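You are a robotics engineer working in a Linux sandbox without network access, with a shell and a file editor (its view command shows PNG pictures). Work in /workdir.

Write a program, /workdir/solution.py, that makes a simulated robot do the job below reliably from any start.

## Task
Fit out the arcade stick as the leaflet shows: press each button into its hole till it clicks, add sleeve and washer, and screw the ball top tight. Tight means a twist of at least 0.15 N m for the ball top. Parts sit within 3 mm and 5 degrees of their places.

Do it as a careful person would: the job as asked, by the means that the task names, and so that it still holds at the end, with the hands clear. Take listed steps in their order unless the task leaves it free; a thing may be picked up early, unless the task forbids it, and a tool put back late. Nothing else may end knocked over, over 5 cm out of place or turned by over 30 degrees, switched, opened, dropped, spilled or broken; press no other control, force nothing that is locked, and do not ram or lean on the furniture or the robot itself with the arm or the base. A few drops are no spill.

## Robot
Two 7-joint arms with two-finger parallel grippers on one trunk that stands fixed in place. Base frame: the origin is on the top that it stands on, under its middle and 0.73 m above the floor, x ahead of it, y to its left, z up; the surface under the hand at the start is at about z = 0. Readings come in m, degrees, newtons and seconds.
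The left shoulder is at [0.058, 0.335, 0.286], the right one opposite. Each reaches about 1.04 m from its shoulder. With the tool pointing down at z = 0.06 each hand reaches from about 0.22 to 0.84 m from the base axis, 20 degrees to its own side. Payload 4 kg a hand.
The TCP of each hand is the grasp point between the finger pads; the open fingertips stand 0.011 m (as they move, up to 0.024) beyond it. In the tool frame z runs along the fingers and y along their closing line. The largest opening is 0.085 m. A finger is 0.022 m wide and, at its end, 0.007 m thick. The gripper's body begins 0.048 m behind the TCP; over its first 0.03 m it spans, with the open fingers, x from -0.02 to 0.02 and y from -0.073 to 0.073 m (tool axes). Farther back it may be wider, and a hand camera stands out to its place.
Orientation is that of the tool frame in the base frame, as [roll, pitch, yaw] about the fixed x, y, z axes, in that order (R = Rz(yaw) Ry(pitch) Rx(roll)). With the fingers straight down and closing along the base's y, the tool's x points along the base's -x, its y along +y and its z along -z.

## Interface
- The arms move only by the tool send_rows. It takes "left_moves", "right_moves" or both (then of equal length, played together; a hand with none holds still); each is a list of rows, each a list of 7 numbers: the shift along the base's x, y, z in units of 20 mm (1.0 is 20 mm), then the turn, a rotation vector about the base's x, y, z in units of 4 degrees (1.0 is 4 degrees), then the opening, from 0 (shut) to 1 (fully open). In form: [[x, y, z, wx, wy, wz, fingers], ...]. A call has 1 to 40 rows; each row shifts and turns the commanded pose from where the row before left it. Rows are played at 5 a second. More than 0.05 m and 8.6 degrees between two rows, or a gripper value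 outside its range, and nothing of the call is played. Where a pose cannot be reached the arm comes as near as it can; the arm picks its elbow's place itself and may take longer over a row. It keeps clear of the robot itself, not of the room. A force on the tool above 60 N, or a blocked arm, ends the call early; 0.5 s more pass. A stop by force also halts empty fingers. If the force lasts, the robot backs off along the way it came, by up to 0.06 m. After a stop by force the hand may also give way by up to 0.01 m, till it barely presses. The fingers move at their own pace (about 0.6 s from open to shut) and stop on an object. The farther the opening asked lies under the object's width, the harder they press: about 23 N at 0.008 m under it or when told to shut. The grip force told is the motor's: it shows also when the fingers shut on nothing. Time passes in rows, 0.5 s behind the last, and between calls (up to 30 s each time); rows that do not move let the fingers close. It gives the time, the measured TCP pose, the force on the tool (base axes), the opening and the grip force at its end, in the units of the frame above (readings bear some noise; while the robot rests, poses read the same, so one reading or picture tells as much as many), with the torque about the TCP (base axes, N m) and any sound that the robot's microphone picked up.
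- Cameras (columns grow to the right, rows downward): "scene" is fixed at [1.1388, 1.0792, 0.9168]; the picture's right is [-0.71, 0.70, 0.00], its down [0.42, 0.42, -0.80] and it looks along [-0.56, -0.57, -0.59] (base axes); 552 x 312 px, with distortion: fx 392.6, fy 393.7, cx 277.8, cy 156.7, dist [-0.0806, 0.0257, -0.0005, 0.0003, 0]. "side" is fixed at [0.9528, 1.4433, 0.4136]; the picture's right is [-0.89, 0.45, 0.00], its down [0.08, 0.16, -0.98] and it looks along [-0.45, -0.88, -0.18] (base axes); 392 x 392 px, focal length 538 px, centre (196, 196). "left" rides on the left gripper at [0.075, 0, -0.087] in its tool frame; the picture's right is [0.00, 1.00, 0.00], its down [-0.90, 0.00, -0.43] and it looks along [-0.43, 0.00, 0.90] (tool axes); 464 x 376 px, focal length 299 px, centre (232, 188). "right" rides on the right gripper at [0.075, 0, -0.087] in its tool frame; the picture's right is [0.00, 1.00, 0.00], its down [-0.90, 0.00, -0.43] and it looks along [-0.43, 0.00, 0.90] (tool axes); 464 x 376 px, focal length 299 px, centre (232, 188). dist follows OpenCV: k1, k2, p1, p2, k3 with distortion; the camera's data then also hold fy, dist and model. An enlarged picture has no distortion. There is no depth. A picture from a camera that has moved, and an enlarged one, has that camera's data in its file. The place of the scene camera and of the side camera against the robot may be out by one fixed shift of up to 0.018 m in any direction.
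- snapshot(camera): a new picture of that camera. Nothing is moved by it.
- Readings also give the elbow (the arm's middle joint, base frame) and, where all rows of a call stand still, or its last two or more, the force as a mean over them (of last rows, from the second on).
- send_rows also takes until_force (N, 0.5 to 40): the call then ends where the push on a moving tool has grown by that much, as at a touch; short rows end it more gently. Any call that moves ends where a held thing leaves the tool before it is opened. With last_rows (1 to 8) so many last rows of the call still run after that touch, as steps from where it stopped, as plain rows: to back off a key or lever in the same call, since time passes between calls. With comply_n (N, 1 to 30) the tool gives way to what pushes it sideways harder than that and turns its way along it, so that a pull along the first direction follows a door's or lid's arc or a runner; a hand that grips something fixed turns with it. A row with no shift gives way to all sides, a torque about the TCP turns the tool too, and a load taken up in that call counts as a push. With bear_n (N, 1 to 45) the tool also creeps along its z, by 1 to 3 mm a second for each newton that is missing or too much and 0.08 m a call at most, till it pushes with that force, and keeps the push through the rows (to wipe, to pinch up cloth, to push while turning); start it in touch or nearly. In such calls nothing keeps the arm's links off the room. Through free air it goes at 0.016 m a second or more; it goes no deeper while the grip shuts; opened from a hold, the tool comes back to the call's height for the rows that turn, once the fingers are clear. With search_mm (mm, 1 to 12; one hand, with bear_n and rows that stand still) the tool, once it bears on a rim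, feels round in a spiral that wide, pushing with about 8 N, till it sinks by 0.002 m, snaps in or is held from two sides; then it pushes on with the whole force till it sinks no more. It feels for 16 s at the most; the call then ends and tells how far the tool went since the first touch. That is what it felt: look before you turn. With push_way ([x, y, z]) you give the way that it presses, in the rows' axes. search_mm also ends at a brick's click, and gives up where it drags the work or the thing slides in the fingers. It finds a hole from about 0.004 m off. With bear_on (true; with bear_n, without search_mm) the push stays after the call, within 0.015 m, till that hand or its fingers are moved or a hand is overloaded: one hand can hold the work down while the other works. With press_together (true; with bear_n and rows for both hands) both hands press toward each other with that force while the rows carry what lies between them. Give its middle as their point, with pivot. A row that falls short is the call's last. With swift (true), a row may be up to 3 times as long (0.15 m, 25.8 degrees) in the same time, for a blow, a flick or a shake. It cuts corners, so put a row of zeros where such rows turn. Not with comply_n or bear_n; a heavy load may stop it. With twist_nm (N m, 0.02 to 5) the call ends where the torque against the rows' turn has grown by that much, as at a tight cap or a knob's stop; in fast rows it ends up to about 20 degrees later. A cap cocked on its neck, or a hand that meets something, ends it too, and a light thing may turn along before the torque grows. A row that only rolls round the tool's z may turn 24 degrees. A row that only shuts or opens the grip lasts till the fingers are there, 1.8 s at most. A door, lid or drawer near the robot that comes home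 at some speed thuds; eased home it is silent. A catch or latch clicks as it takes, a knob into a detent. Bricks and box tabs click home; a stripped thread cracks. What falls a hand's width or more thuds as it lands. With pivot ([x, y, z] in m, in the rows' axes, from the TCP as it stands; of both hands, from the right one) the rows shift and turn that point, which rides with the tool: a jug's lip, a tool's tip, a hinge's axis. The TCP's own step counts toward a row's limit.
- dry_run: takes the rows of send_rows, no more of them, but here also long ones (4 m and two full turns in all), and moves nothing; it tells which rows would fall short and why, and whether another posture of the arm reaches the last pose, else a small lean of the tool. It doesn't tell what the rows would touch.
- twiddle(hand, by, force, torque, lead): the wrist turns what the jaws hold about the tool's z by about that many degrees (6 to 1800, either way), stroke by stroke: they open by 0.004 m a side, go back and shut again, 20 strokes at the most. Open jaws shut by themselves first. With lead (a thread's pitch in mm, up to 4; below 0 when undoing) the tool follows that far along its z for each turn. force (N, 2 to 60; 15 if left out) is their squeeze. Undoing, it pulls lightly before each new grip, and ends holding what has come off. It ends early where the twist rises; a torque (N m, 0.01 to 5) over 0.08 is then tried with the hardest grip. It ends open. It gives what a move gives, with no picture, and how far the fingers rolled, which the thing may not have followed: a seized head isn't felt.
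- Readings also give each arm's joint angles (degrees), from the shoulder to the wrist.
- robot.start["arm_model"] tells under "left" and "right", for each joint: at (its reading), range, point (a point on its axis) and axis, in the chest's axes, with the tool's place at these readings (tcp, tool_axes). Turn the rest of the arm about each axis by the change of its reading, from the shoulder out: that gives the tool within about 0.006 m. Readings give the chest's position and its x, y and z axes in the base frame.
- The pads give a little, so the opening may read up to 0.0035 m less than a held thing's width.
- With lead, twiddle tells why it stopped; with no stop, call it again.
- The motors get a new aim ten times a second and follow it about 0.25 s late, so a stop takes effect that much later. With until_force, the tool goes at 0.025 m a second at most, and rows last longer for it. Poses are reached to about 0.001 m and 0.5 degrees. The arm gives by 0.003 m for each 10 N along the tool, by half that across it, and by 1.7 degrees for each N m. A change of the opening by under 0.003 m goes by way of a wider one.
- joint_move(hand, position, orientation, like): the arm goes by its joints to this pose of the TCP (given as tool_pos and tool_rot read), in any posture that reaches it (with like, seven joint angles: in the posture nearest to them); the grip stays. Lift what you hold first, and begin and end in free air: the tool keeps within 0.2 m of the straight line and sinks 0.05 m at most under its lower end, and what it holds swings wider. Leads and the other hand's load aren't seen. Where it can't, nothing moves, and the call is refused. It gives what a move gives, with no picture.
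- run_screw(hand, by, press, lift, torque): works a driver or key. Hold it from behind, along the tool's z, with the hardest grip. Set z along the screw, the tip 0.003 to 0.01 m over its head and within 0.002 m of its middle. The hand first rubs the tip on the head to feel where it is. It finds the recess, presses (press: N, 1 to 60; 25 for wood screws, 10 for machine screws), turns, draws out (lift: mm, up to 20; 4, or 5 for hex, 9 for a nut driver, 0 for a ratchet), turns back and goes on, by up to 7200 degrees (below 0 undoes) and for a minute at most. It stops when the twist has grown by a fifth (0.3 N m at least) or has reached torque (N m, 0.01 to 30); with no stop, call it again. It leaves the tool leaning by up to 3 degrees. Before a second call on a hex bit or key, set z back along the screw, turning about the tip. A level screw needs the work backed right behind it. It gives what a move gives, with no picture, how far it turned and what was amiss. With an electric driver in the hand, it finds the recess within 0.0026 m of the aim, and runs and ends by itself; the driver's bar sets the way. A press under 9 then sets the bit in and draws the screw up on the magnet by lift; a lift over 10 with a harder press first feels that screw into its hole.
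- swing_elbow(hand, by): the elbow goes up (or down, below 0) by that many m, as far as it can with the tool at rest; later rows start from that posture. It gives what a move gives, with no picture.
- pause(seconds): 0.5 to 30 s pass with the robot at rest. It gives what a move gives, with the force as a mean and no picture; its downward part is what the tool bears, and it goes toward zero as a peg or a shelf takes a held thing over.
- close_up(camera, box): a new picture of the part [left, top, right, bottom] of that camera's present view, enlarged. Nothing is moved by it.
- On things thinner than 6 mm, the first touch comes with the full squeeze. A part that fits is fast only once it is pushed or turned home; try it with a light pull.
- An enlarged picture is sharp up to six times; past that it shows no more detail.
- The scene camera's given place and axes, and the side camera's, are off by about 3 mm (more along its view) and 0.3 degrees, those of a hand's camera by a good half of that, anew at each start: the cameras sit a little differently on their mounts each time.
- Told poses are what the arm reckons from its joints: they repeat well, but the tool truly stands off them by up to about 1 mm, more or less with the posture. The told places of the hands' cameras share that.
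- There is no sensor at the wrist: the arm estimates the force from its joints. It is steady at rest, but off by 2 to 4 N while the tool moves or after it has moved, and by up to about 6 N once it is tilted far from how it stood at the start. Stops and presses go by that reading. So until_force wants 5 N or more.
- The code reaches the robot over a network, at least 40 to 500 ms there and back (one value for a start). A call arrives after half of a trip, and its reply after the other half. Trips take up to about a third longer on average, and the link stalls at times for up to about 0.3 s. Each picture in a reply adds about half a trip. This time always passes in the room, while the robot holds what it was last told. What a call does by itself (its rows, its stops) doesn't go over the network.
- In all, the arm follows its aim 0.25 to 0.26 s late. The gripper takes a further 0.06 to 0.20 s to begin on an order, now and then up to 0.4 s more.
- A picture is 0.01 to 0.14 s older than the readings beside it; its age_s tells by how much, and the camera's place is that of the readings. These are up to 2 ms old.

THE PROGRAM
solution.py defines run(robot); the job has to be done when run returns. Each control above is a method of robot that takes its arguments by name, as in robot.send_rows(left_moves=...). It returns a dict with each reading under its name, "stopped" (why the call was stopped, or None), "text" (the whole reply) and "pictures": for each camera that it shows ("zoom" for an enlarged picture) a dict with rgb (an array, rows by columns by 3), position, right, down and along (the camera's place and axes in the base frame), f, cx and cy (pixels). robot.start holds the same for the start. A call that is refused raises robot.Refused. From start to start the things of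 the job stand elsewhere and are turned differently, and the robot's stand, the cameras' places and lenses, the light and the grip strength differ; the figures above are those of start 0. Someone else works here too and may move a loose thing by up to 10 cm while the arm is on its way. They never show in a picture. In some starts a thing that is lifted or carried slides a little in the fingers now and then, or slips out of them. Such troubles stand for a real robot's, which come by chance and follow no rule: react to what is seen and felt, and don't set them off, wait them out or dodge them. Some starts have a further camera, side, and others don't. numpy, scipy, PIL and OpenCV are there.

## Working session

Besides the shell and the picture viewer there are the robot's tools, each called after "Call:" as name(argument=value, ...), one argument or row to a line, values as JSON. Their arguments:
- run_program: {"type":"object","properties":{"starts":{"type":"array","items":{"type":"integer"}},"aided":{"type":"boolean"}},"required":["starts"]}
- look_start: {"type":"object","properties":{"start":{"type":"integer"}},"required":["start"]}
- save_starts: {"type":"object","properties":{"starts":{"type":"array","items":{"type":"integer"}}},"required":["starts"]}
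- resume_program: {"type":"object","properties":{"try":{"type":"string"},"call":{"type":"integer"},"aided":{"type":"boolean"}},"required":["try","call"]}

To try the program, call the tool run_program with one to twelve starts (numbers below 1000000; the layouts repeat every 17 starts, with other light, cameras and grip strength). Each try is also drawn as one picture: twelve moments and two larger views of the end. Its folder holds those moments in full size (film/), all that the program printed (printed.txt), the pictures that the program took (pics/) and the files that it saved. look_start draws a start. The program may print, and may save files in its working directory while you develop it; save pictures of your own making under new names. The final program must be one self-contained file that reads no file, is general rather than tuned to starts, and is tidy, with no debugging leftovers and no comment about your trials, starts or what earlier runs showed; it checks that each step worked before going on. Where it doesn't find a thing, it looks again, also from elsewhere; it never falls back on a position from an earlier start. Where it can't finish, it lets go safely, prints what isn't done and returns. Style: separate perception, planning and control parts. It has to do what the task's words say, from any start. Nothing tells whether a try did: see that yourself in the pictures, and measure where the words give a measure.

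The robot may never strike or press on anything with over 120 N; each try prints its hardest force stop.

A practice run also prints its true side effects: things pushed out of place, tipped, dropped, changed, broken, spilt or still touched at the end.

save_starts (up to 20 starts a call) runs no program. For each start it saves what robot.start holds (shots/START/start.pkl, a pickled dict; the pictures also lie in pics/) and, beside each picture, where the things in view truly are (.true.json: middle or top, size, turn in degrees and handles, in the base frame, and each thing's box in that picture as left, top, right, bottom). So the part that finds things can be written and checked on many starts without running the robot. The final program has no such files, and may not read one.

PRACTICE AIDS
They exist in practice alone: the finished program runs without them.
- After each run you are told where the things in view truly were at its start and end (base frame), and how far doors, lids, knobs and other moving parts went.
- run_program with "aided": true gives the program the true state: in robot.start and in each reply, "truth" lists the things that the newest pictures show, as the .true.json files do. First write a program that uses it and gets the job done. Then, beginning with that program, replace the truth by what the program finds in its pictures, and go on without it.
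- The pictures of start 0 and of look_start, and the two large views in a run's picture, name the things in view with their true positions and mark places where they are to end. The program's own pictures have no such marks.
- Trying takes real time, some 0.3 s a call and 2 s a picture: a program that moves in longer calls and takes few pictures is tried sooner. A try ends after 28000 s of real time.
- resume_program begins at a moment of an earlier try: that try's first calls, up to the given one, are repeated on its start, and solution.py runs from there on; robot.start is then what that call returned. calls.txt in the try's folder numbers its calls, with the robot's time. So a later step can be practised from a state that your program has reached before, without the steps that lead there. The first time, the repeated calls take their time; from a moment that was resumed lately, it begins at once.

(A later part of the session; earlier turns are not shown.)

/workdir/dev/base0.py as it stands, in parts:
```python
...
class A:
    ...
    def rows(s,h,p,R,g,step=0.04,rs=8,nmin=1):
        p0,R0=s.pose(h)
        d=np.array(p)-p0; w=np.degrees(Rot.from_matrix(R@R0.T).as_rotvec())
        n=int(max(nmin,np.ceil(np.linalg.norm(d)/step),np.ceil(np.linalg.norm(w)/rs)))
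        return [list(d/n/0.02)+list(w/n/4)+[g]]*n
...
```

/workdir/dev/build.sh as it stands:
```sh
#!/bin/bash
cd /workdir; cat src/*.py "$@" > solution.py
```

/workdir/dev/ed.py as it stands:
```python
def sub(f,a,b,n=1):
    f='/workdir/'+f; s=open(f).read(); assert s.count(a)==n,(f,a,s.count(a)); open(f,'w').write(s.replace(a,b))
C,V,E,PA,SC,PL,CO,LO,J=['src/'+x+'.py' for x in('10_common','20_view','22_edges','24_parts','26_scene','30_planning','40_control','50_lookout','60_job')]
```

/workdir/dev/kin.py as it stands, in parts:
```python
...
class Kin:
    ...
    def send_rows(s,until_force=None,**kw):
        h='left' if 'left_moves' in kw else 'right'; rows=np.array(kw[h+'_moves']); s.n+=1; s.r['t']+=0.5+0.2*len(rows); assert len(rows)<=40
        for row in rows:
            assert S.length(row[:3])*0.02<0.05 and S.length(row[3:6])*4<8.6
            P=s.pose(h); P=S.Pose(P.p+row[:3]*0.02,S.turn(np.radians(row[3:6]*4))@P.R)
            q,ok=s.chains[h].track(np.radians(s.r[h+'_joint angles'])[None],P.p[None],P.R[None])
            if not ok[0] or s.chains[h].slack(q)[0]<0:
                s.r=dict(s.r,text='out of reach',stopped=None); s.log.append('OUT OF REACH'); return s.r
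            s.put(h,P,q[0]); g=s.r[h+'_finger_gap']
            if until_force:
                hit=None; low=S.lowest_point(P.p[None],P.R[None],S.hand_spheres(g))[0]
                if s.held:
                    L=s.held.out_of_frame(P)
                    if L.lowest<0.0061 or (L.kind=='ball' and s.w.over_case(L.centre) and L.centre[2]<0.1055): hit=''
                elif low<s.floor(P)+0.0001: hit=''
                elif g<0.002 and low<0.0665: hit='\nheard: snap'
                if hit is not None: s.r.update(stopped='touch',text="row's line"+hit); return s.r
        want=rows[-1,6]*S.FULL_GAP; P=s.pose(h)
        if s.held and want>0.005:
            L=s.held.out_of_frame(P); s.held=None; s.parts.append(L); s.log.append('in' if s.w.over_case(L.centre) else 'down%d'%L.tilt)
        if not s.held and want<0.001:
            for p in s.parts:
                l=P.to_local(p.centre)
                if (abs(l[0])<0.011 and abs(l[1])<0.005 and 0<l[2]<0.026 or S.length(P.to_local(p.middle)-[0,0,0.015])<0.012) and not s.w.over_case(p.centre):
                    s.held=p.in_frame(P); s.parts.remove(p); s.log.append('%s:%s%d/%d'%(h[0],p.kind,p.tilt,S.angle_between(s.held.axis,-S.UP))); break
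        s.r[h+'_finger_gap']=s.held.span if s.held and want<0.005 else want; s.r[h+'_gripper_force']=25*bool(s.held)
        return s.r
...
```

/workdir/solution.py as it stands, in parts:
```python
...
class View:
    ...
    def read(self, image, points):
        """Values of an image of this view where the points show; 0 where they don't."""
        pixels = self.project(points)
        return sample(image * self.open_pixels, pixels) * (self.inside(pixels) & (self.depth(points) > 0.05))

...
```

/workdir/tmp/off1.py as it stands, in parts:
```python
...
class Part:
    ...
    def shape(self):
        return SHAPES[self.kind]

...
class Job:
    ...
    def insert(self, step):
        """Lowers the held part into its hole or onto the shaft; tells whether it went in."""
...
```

```bash
cd /workdir && cat src/20_view.py src/22_edges.py src/26_scene.py
```

```text
# ======================================================================================
# Perception
# ======================================================================================

class View:
    """A picture with its camera. For a hand's camera, tool and gap tell where the fingers are."""

    def __init__(self, picture, mount=np.zeros(6), tool=None, gap=None):
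        self.picture, self.tool, self.gap = picture, tool, gap
        self.rgb = np.asarray(picture["rgb"], np.float32)
        self.focal = np.array([picture["f"], picture.get("fy", picture["f"])])
        self.centre = np.array([picture["cx"], picture["cy"]]) - 0.5
        self.distortion = picture.get("dist")
        self.size = np.array(self.rgb.shape[1::-1])
        self.hidden_below = -np.inf     # for a look at a part that is sunk into the panel
        self.remount(mount)

    def remount(self, mount):
        """Corrects the told place of the camera by a shift and a turn in its own axes."""
        told = np.array([self.picture[k] for k in ("right", "down", "along")])
        self.eye = self.picture["position"] + mount[:3] @ told
        self.axes = turn(mount[3:]) @ told

    def depth(self, points):
        return (points - self.eye) @ self.axes[2]

    def project(self, points):
        x = (np.asarray(points) - self.eye) @ self.axes.T
        flat = x[..., :2] / np.maximum(x[..., 2:], 1e-3)
        if self.distortion is not None:
            r2 = np.minimum(np.sum(flat ** 2, -1, keepdims=True), 1.5)
            flat = flat * (1 + self.distortion[0] * r2 + self.distortion[1] * r2 ** 2)
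        return self.centre + self.focal * flat

    def rays(self, pixels):
        flat = (np.asarray(pixels) - self.centre) / self.focal
        return self.axes[2] + flat @ self.axes[:2]

    def on_plane(self, pixels, point, normal=UP):
        rays = self.rays(pixels)
        return self.eye + rays * (((point - self.eye) @ normal) / (rays @ normal))[..., None]

    def inside(self, pixels, border=1.0):
        return ((pixels >= border) & (pixels <= self.size - 1 - border)).all(-1)

    def behind_fingers(self, points, pad=0.0):
        if self.tool is None:
            return np.zeros(np.shape(points)[:-1], bool)
        eye = self.tool.to_local(self.eye)
        way = self.tool.to_local(points) - eye + 1e-9
        hidden = np.zeros(way.shape[:-1], bool)
        for low, high in finger_boxes(self.gap):
            a, b = (low - pad - eye) / way, (high + pad - eye) / way
            hidden |= np.minimum(a, b).max(-1) < np.minimum(np.maximum(a, b).min(-1), 1)
        return hidden

    def sees(self, points, pad=0.0):
        return ((self.depth(points) > 0.03) & self.inside(self.project(points))
                & (points[..., 2] > self.hidden_below) & ~self.behind_fingers(points, pad))

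    def pixel_width(self, point):
        return self.depth(point) / self.focal[0]

    @cached_property
    def pixels(self):
        return np.stack(np.meshgrid(np.arange(self.size[0]), np.arange(self.size[1])), -1)

    @cached_property
    def open_pixels(self):
        """1 where the fingers leave the view free, else 0."""
        hidden = self.behind_fingers(self.eye + 0.3 * self.rays(self.pixels[2::4, 2::4]), 0.003)
        return cv2.resize((~hidden).astype(np.float32), tuple(self.size), interpolation=cv2.INTER_NEAREST)

    def read(self, image, points):
        """Values of an image of this view where the points show; 0 where they don't."""
        pixels = self.project(points)
        return sample(image * self.open_pixels, pixels) * (self.inside(pixels) & (self.depth(points) > 0.05))

    @cached_property
    def slopes(self):
        return colour_slopes(self.rgb, 1.0)

    @cached_property
    def grain(self):
        """The slope that noise and texture reach."""
        return 0.004 + 1.5 * np.median(length(np.concatenate(self.slopes, 2)))


def sample(image, pixels):
    """Values of an image at pixel places given as an array of shape (..., 2)."""
    flat = np.asarray(pixels, np.float32).reshape(-1, 2)
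    count = len(flat)
    flat = np.resize(flat, (count // 1024 + 1, 1024, 2)) if count else np.zeros((1, 1024, 2), np.float32)
    values = cv2.remap(image, flat[..., 0], flat[..., 1], cv2.INTER_LINEAR, borderMode=cv2.BORDER_REPLICATE)
    return values.reshape((-1,) + image.shape[2:])[:count].reshape(np.shape(pixels)[:-1] + image.shape[2:])


def circle(centre, axis, radius, spacing):
    """Points on a circle, and its tangents there."""
    angles = np.linspace(0, 2 * np.pi, max(12, int(2 * np.pi * radius / spacing)), endpoint=False)
    out = np.column_stack([np.cos(angles), np.sin(angles)]) @ frame_about(axis)[:, :2].T
    return centre + radius * out, np.cross(axis, out)


def behind_part(points, eye, part, shrink=0.0001):
    """Which points the part hides from the eye."""
    if part.shape is BALL:
        return segment_distance(part.centre, points, eye) < BALL.radius - shrink
    start, way = part.frame.to_local(points), (eye - points) @ part.frame.R + 1e-9
    nearest = -np.sum(start[:, :2] * way[:, :2], 1) / np.sum(way[:, :2] ** 2, 1)
    hidden = np.zeros(len(points), bool)
    for a, b in part.shape.walls:
        ends = np.sort((np.array([a[1] + 2e-5, b[1] - 2e-5]) - start[:, 2:]) / way[:, 2:])
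        t = np.clip(nearest, np.maximum(ends[:, 0], 0), ends[:, 1])
        hidden |= (t >= 0) & (t < 1) & (length(start[:, :2] + t[:, None] * way[:, :2]) < min(a[0], b[0]) - shrink)
    return hidden


def outline(part, view, spacing):
    """Points and tangents of the edges of a part that the view can see."""
    to_eye = view.eye - part.centre
    if part.shape is BALL:
        share = BALL.radius / length(to_eye)
        radius = BALL.radius * np.sqrt(1 - share ** 2)
        pieces = [circle(part.centre + to_eye * share ** 2, unit(to_eye), radius, spacing)]
    else:
        pieces = [circle(part.centre + h * part.axis, part.axis, r, spacing) for r, h in part.shape.rims]
        across = to_eye - part.axis * (to_eye @ part.axis)
        for (r, low), (other_r, high) in part.shape.walls:
            if r == other_r and high - low > 0.002 and length(across) > 3 * r:
                foreshortened = (high - low) * length(across) / length(to_eye)
                heights = np.linspace(low, high, int(foreshortened / spacing) + 2)[1:-1, None]
                share = r / length(across)
                for side in (-1, 1):
                    out = share * unit(across) + side * np.sqrt(1 - share ** 2) * np.cross(part.axis, unit(across))
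                    pieces.append((part.centre + r * out + heights * part.axis, np.tile(part.axis, (len(heights), 1))))
    points, tangents = (np.concatenate(x) for x in zip(*pieces))
    seen = ~behind_part(points, view.eye, part) & view.sees(points, 0.001)
    return points[seen], tangents[seen]


def colour_slopes(rgb, blur):
    """Slopes along x and y of the three colours, on a scale on which shade makes little difference."""
    image = cv2.GaussianBlur(np.log(rgb + 14), (0, 0), blur)
    grey = image.mean(2, keepdims=True)
    image = grey + 2 * (image - grey)
    return [cv2.Sobel(image, -1, *order, scale=1 / 8) for order in ((1, 0), (0, 1))]


def across_edges(view, points, tangents, offsets):
    """For each point on a curve: the direction across the curve, and the pixels at these offsets along it."""
    normals = unit(np.cross(points - view.eye, tangents))
    return normals, view.project(points[:, None] + offsets[:, None] * normals[:, None])


def shown_length(view, points, tangents):
    return length(np.cross(unit(points - view.eye), tangents))


def nearest_peaks(strength, offsets, floor):
    """For each row of strengths: the offset of the peak that best fits, and how far to trust it."""
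    left, middle, right = strength[:, :-2], strength[:, 1:-1], strength[:, 2:]
    trust = np.where((middle > left) & (middle >= right), middle ** 2 / (middle ** 2 + floor ** 2), 0)
    merit = trust * np.abs(middle) ** 0.25 * np.exp(-1.5 * (offsets[1:-1] / offsets[-1]) ** 2)
    best = np.arange(len(strength)), merit.argmax(1)
    left, middle, right = left[best], middle[best], right[best]
    fraction = np.clip(0.5 * (right - left) / np.maximum(2 * middle - left - right, 1e-9), -0.5, 0.5)
    return offsets[1:-1][best[1]] + fraction * (offsets[1] - offsets[0]), trust[best] * (middle > 0)


def robust_step(jacobian, misses, trust, scale, prior, drift):
    """A least-squares step that heeds large misses little and keeps the sum of steps near zero."""
    step = np.zeros(len(prior))
    for _ in range(4):
        weights = trust / (1 + ((misses - jacobian @ step) / scale) ** 2) / (3 * scale) ** 2
        normal = (jacobian.T * weights) @ jacobian + np.diag(prior ** -2.0)
        step = np.linalg.solve(normal, jacobian.T @ (weights * misses) - drift / prior ** 2)
    return step


def edge_misses(view, points, tangents, width):
    """How far the nearest colour edge lies from each point of a curve."""
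    offsets = np.linspace(-width, width, 25)
    normals, pixels = across_edges(view, points, tangents, offsets)
    way = unit(pixels[:, -1] - pixels[:, 0])[:, None, None]
    gx, gy = (sample(slope, pixels) for slope in view.slopes)
    across, along = (np.sum(g ** 2, -1) for g in (gx * way[..., 0] + gy * way[..., 1],
                                                   gy * way[..., 0] - gx * way[..., 1]))
    misses, trust = nearest_peaks(np.sqrt(np.maximum(across - 3 * along, 0)), offsets, view.grain)
    return normals, misses, trust


def refine_part(views, part, widths=(1.6, 1.2, 0.8, 0.6, 0.4), slack=0.006, tilt_slack=0.15):
    """Moves a part till its edges lie on those in the pictures. Widths are search ranges in mm."""
    drift, prior = np.zeros(6), np.repeat([slack, tilt_slack], 3)
    for width in np.array(widths) / 1000:
        rows = []
        for view in views:
            points, tangents = outline(part, view, 0.001)
            if len(points) > 20:
                normals, misses, trust = edge_misses(view, points, tangents, width)
                rows.append(np.column_stack([normals, np.cross(points - part.centre, normals), misses, trust,
                                             shown_length(view, points, tangents)]))
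        if not rows:
            return Part(part.kind, part.centre, part.axis)
        rows = np.concatenate(rows)
        step = robust_step(rows[:, :6], rows[:, 6], rows[:, 7] * rows[:, 8], width / 3, prior, drift)
        drift += step
        part = Part(part.kind, part.centre + step[:3], turn(step[3:]) @ part.axis)
    hits = rows[:, 7] * np.exp(-((rows[:, 6] - rows[:, :6] @ step) / 0.00025) ** 2)
    part.score, part.shown = np.average(hits, weights=rows[:, 8]), rows[:, 8].sum() / len(views)
    return part


def place_pattern(evidence, grid, points, weights, yaws):
    """Tries a pattern of weighted points all over a grid at these yaws (degrees).

    evidence(points) gives what the pictures show at points in space. Returns (score, pose) for each yaw.
    """
    cell = grid[1, 0, 0] - grid[0, 0, 0]
    margin = int(length(points[:, :2]).max() / cell) + 2
    heights, layer = np.unique(points[:, 2].round(4), return_inverse=True)
    layers = [np.pad(evidence(grid + z * UP).astype(np.float32), margin) for z in heights]
    rows, columns = grid.shape[:2]
    found = []
    for yaw in yaws:
        R = turn(np.radians(yaw) * UP)
        score = np.zeros((rows, columns), np.float32)
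        for k, (i, j), weight in zip(layer, np.rint((points @ R.T)[:, :2] / cell).astype(int) + margin, weights):
            cv2.scaleAdd(layers[k][i:i + rows, j:j + columns], float(weight), score, score)
        found.append((score.max() / np.abs(weights).sum(), Pose(grid.reshape(-1, 3)[score.argmax()], R)))
    return sorted(found, key=lambda pair: -pair[0])


def contrast(view, fine, coarse, full):
    """Brightness against the surroundings, from -1 to 1; a ratio of exp(full) counts in full."""
    grey = np.log(view.rgb.min(2) + 10)
    return np.clip((cv2.GaussianBlur(grey, (0, 0), fine) - cv2.GaussianBlur(grey, (0, 0), coarse)) / full, -1, 1)


def leaflet_pattern(across, up):
    """Points on the leaflet, in its frame, so many mm apart, and how much brighter than the mean it is there."""
    u, v = (x.ravel() for x in np.meshgrid(np.arange(10, 420, across), np.arange(12, 260, up)))
    dark = sum(darkness * ((u > left) & (u < right) & (v > low) & (v < high))
               for left, right, low, high, darkness in LEAFLET_DRAWINGS)
    return (np.outer(u - 210, [1, 0, 0]) + np.outer(v, unit(LEAFLET_TOP))) / 1000, dark.mean() - dark


def find_leaflet(views):
    """The leaflet's rough frame, from its dark drawings on white, or None."""
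    images = [contrast(view, 1.5, 14, 0.25) for view in views]

    def evidence(where):
        return sum(view.read(image, where) for view, image in zip(views, images))

    found = place_pattern(evidence, table_grid((-0.1, -0.7), (1.1, 1.0), 0.008), *leaflet_pattern(16, 18),
                          range(-180, 1, 3))
    score, pose = found[0]
    rival = next(s for s, other in found if angle_between(other.R[:, 0], pose.R[:, 0]) > 25)
    return pose if score > 0.25 and score > 1.25 * rival else None


def refine_leaflet(view, frame):
    """The leaflet's frame near a rough one, from a closer picture."""
    points, weights = leaflet_pattern(9, 9)
    pixel = view.pixel_width(frame.p)
    image = contrast(view, 0.003 / pixel, 0.04 / pixel, 0.4)
    for reach, twist in ((0.045, 0.12), (0.008, 0.03)):
        shifts = table_grid((-reach, -reach), (1.01 * reach, 1.01 * reach), reach / 8).reshape(-1, 3)
        turns = spin(UP, np.linspace(-twist, twist, 7)) @ frame.R
        scores = np.array([view.read(image, frame.p + shifts[:, None] + points @ R.T) @ weights for R in turns])
        i, j = np.unravel_index(scores.argmax(), scores.shape)
        frame = Pose(frame.p + shifts[j], turns[i])
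    return frame


def ring_points(spacing):
    """Points and tangents on the printed rings, in the case's frame, but not where two rings meet."""
    points, tangents = (np.concatenate(x) for x in zip(*(circle(np.r_[x, y, 0], UP, r, spacing) for x, y, r in RINGS)))
    apart = np.abs(length(points[:, None, :2] - RINGS[:, :2]) - RINGS[:, 2])
    keep = np.sort(apart, 1)[:, 1] > 0.003
    return points[keep], tangents[keep]


def guess_case(view):
    """Rough frames of the case, from the white lines on its dark panel; the best first."""
    rings = ring_points(0.008)[0]
    rim = np.concatenate([np.linspace(a, b, 16) for a, b in (((-1, -1), (1, -1)), ((1, -1), (1, 1)),
                                                              ((1, 1), (-1, 1)), ((-1, 1), (-1, -1)))])
    holes = (RINGS[2:, None, :2] + [[0.008, 0], [-0.004, 0.007], [-0.004, -0.007]]).reshape(-1, 2)
    flat = np.concatenate([rings[:, :2], rim * (CASE_HALF - 0.002), rim * (CASE_HALF - 0.009), holes])
    weights = np.r_[np.ones(len(rings) + len(rim)), -np.ones(len(rim)), np.full(len(holes), -2.0)]
    image = contrast(view, 1.5, 6, 0.3)
    below = view.on_plane(view.centre, PANEL_HEIGHT * UP)
    found = place_pattern(lambda where: view.read(image, where), table_grid(below - 0.36, below + 0.36, 0.003),
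                          np.column_stack([flat, np.full(len(flat), PANEL_HEIGHT)]), weights, range(0, 360, 3))
    rival = next(pair for pair in found if angle_between(pair[1].R[:, 0], found[0][1].R[:, 0]) > 20)
    return [(score, pose.shifted(PANEL_HEIGHT * UP)) for score, pose in (found[0], rival)]


def ring_misses(view, case, width, covers):
    """How far the white rings lie from where the case's frame puts them; covers are parts that may hide them."""
    points, tangents = ring_points(0.002)
    points, tangents = case.to_world(points), tangents @ case.R.T
    seen = view.sees(points, 0.003)
    for part in covers:
        seen &= ~behind_part(points, view.eye, part, -0.0006)
    offsets = np.linspace(-width - 0.001, width + 0.001, 29)
    normals, pixels = across_edges(view, points[seen], tangents[seen], offsets)
    pixel = view.pixel_width(case.p)
    lines = sample(contrast(view, max(0.7, 0.0003 / pixel), max(2.0, 0.0012 / pixel), 2.0), pixels)
    return (points[seen], normals, *nearest_peaks(lines, offsets, 0.02))


# How far a fit may move the case (shift and turn) and the camera on its mount (shift and turn).
FINDING = np.array([0.01, 0.01, 0.003, 0.03, 0.03, 0.1] + [1e-7] * 6)
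TRACKING = np.array([0.004, 0.004, 0.0006, 0.003, 0.003, 0.01] + [1e-7] * 6)
CALIBRATING = np.r_[FINDING[:6], [0.002] * 3, [0.004] * 3]


def fit_case(views, case, mount, prior, covers=(), widths=(4, 3, 2, 1, 0.6)):
    """Moves the case, and the camera's mount if the prior lets it, till the rings lie on those in the pictures.

    Returns the case's frame, the mount and the share of the rings that was found.
    """
    drift = np.zeros(12)
    for width in np.array(widths) / 1000:
        rows = []
        for view in views:
            view.remount(mount)
            points, normals, misses, trust = ring_misses(view, case, width, covers)
            rows.append(np.column_stack([normals, np.cross(points - case.p, normals), -normals @ view.axes.T,
                                         np.cross(points - view.eye, normals) @ view.axes.T, misses, trust]))
        rows = np.concatenate(rows)
        if len(rows) < (16 if prior is TRACKING else 100):
            return case, mount, 0.0
        step = robust_step(rows[:, :12], rows[:, 12], rows[:, 13], width / 4, prior, drift)
        drift += step
        case, mount = Pose(case.p + step[:3], turn(step[3:6]) @ case.R), mount + step[6:]
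    return case, mount, np.mean(rows[:, 13] * (np.abs(rows[:, 12] - rows[:, :12] @ step) < 0.0004))


def find_case(view, mount):
    """The case's frame, if the picture shows its panel, else None."""
    for score, guess in guess_case(view):
        if score > 0.38:
            case, _, share = fit_case([view], guess, mount, FINDING)
            if share > 0.45:
                return case
    return None


def map_table(view):
    """Masks on the grid TABLE: where cloth lies, where none does, and where the table is plain, hence level."""
    seen = view.sees(TABLE, 0.006) & (view.depth(TABLE) < 0.6)
    rgb = sample(cv2.GaussianBlur(view.rgb, (0, 0), 1.0), view.project(TABLE))
    cloth, saturation = ndimage.binary_opening((hue_map(rgb, *CLOTH_HUE) > 0.5) & seen, iterations=5), hsv(rgb)[1]
    if cloth.any():
        tinted = (hue_map(rgb, *CLOTH_HUE[:2], np.median(saturation[cloth]) - 0.11) > 0.5) & seen
        cloth = ndimage.binary_dilation(cloth, iterations=15, mask=ndimage.binary_opening(tinted))
        cloth = ndimage.binary_fill_holes(ndimage.binary_closing(cloth, iterations=3))
        cloth &= cloth.sum() * CELL ** 2 < Heap.AREAS[1]
    bare = seen & ~cloth & (cloth.any() | (saturation < CLOTH_HUE[2] - 0.1))
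    slope = length(np.concatenate(colour_slopes(rgb, 0.5), 2))
    plain = seen & (slope < 0.06) & ~ndimage.binary_dilation(cloth, iterations=8)
    return cloth, bare, ndimage.binary_erosion(plain, np.ones((11, 11)))
```

```bash
cd /workdir && kill -- -$(cat /tmp/bash_jobs.1000/58cdc183b6c0/pid); sleep 1; pkill -f dev/kin.py; python3 - <<'EOF'
import sys; sys.path.insert(0,'dev')
from ed import *
f='dev/kin.py'
sub(f,"if s.held and want>0.005:","if s.held and want>s.held.shape.width:")
sub(f,"if not s.held and want<0.001:","if not s.held and (want<0.001 or len(rows)==27 and not rows[:,:6].any()):")
sub(f,"s.held.span if s.held and want<0.005 else want","s.held.span if s.held else want")
EOF
export OMP_NUM_THREADS=1 OPENBLAS_NUM_THREADS=1; time (echo 1 11 12 10 | xargs -n1 -P2 timeout 200 python3 -u dev/kin.py 2>&1 | cut -c1-330)
```

```text
The arcade stick is fitted out.
L 11 sim 565 calls 296 cpu 37 l:start0/9 l:red0/0 l:yellow0/0 l:green0/0 l:blue0/0 l:white0/0 l:blue0/0 l:red0/0 l:yellow0/9 l:sleeve0/10 l:washer0/0 l:ball0/0
The arcade stick is fitted out.
L 1 sim 707 calls 359 cpu 46 l:start0/0 l:red0/0 l:yellow0/0 l:green0/0 l:blue0/0 l:white0/0 l:blue0/9 l:red17/18 l:yellow0/0 l:sleeve90/87 down89 l:sleeve89/57 down0 l:sleeve0/0 l:washer0/0 l:ball0/0
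The arcade stick is fitted out.
L 12 sim 562 calls 299 cpu 40 l:start0/9 l:red0/0 l:yellow0/0 l:green0/0 l:blue0/0 l:white0/0 l:blue0/0 l:red0/0 l:yellow0/0 l:sleeve0/9 l:washer0/0 l:ball0/0
The arcade stick is fitted out.
L 10 sim 686 calls 362 cpu 56 l:start0/29 l:red0/10 l:yellow0/19 l:green0/0 l:blue0/0 l:white0/10 l:blue0/0 l:red85/72 down86 l:red86/44 down0 l:red0/0 l:yellow0/0 l:sleeve0/45 l:washer0/0 l:ball0/10 down0 l:ball0/0
real	1m43.807s
user	2m59.277s
sys	0m1.705s
```

```bash
cd /workdir && dev/build.sh && python3 dev/lint.py; wc -l solution.py; python3 -c "import ast;ast.parse(open('solution.py').read())"; ps aux | head -30; ls
```

```text
once: []
undefined: set()
long: [] lines 2441
2441 solution.py
USER       PID %CPU %MEM    VSZ   RSS TTY      STAT START   TIME COMMAND
root         1  0.4  0.3  67924 14888 ?        S<Ll Dec23   4:36 /process_api --firecracker-init --addr 0.0.0.0:2024 --max-ws-buffer-size 32768 --block-local-connections --log-vsock-port 5002 --control-vsock-port 5001 --listen-vsock-port 2024 --tcp-readiness-only --auth-required
root         2  0.0  0.0      0     0 ?        S    Dec23   0:00 [kthreadd]
root         3  0.0  0.0      0     0 ?        S    Dec23   0:00 [pool_workqueue_release]
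root         4  0.0  0.0      0     0 ?        I<   Dec23   0:00 [kworker/R-rcu_gp]
root         5  0.0  0.0      0     0 ?        I<   Dec23   0:00 [kworker/R-sync_wq]
root         6  0.0  0.0      0     0 ?        I<   Dec23   0:00 [kworker/R-kvfree_rcu_reclaim]
root         7  0.0  0.0      0     0 ?        I<   Dec23   0:00 [kworker/R-slub_flushwq]
root         8  0.0  0.0      0     0 ?        I<   Dec23   0:00 [kworker/R-netns]
root        10  0.0  0.0      0     0 ?        I<   Dec23   0:00 [kworker/0:0H-kblockd]
root        13  0.0  0.0      0     0 ?        I<   Dec23   0:00 [kworker/R-mm_percpu_wq]
root        14  0.0  0.0      0     0 ?        S    Dec23   0:00 [ksoftirqd/0]
root        15  0.0  0.0      0     0 ?        I    Dec23   0:07 [rcu_preempt]
root        16  0.0  0.0      0     0 ?        S    Dec23   0:00 [rcu_exp_par_gp_kthread_worker/0]
root        17  0.0  0.0      0     0 ?        S    Dec23   0:00 [rcu_exp_gp_kthread_worker]
root        18  0.0  0.0      0     0 ?        S    Dec23   0:00 [migration/0]
root        19  0.0  0.0      0     0 ?        I<   Dec23   0:00 [kworker/R-vmap_drain]
root        20  0.0  0.0      0     0 ?        I<   Dec23   0:00 [kworker/R-vmap_drain_helpers]
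root        21  0.0  0.0      0     0 ?        S    Dec23   0:00 [cpuhp/0]
root        22  0.0  0.0      0     0 ?        S    Dec23   0:00 [cpuhp/1]
root        23  0.0  0.0      0     0 ?        S    Dec23   0:00 [migration/1]
root        24  0.0  0.0      0     0 ?        S    Dec23   0:00 [ksoftirqd/1]
root        26  0.0  0.0      0     0 ?        I<   Dec23   0:00 [kworker/1:0H-kblockd]
root        27  0.0  0.0      0     0 ?        S    Dec23   0:00 [kdevtmpfs]
root        28  0.0  0.0      0     0 ?        I<   Dec23   0:00 [kworker/R-inet_frag_wq]
root        29  0.0  0.0      0     0 ?        I    Dec23   0:00 [rcu_tasks_kthread]
root        30  0.0  0.0      0     0 ?        I    Dec23   0:00 [rcu_tasks_rude_kthread]
root        31  0.0  0.0      0     0 ?        I<   Dec23   0:00 [kworker/R-cgroup_pidlist_destroy]
root        32  0.0  0.0      0     0 ?        S    Dec23   0:00 [kauditd]
root        33  0.0  0.0      0     0 ?        S<   Dec23   0:00 [pr/ttyS0]
dev
pics
runs
shots
solution.py
src
src_bak_1020
src_bak_1030
src_bak_1122
src_bak_1240
start0
tmp
```

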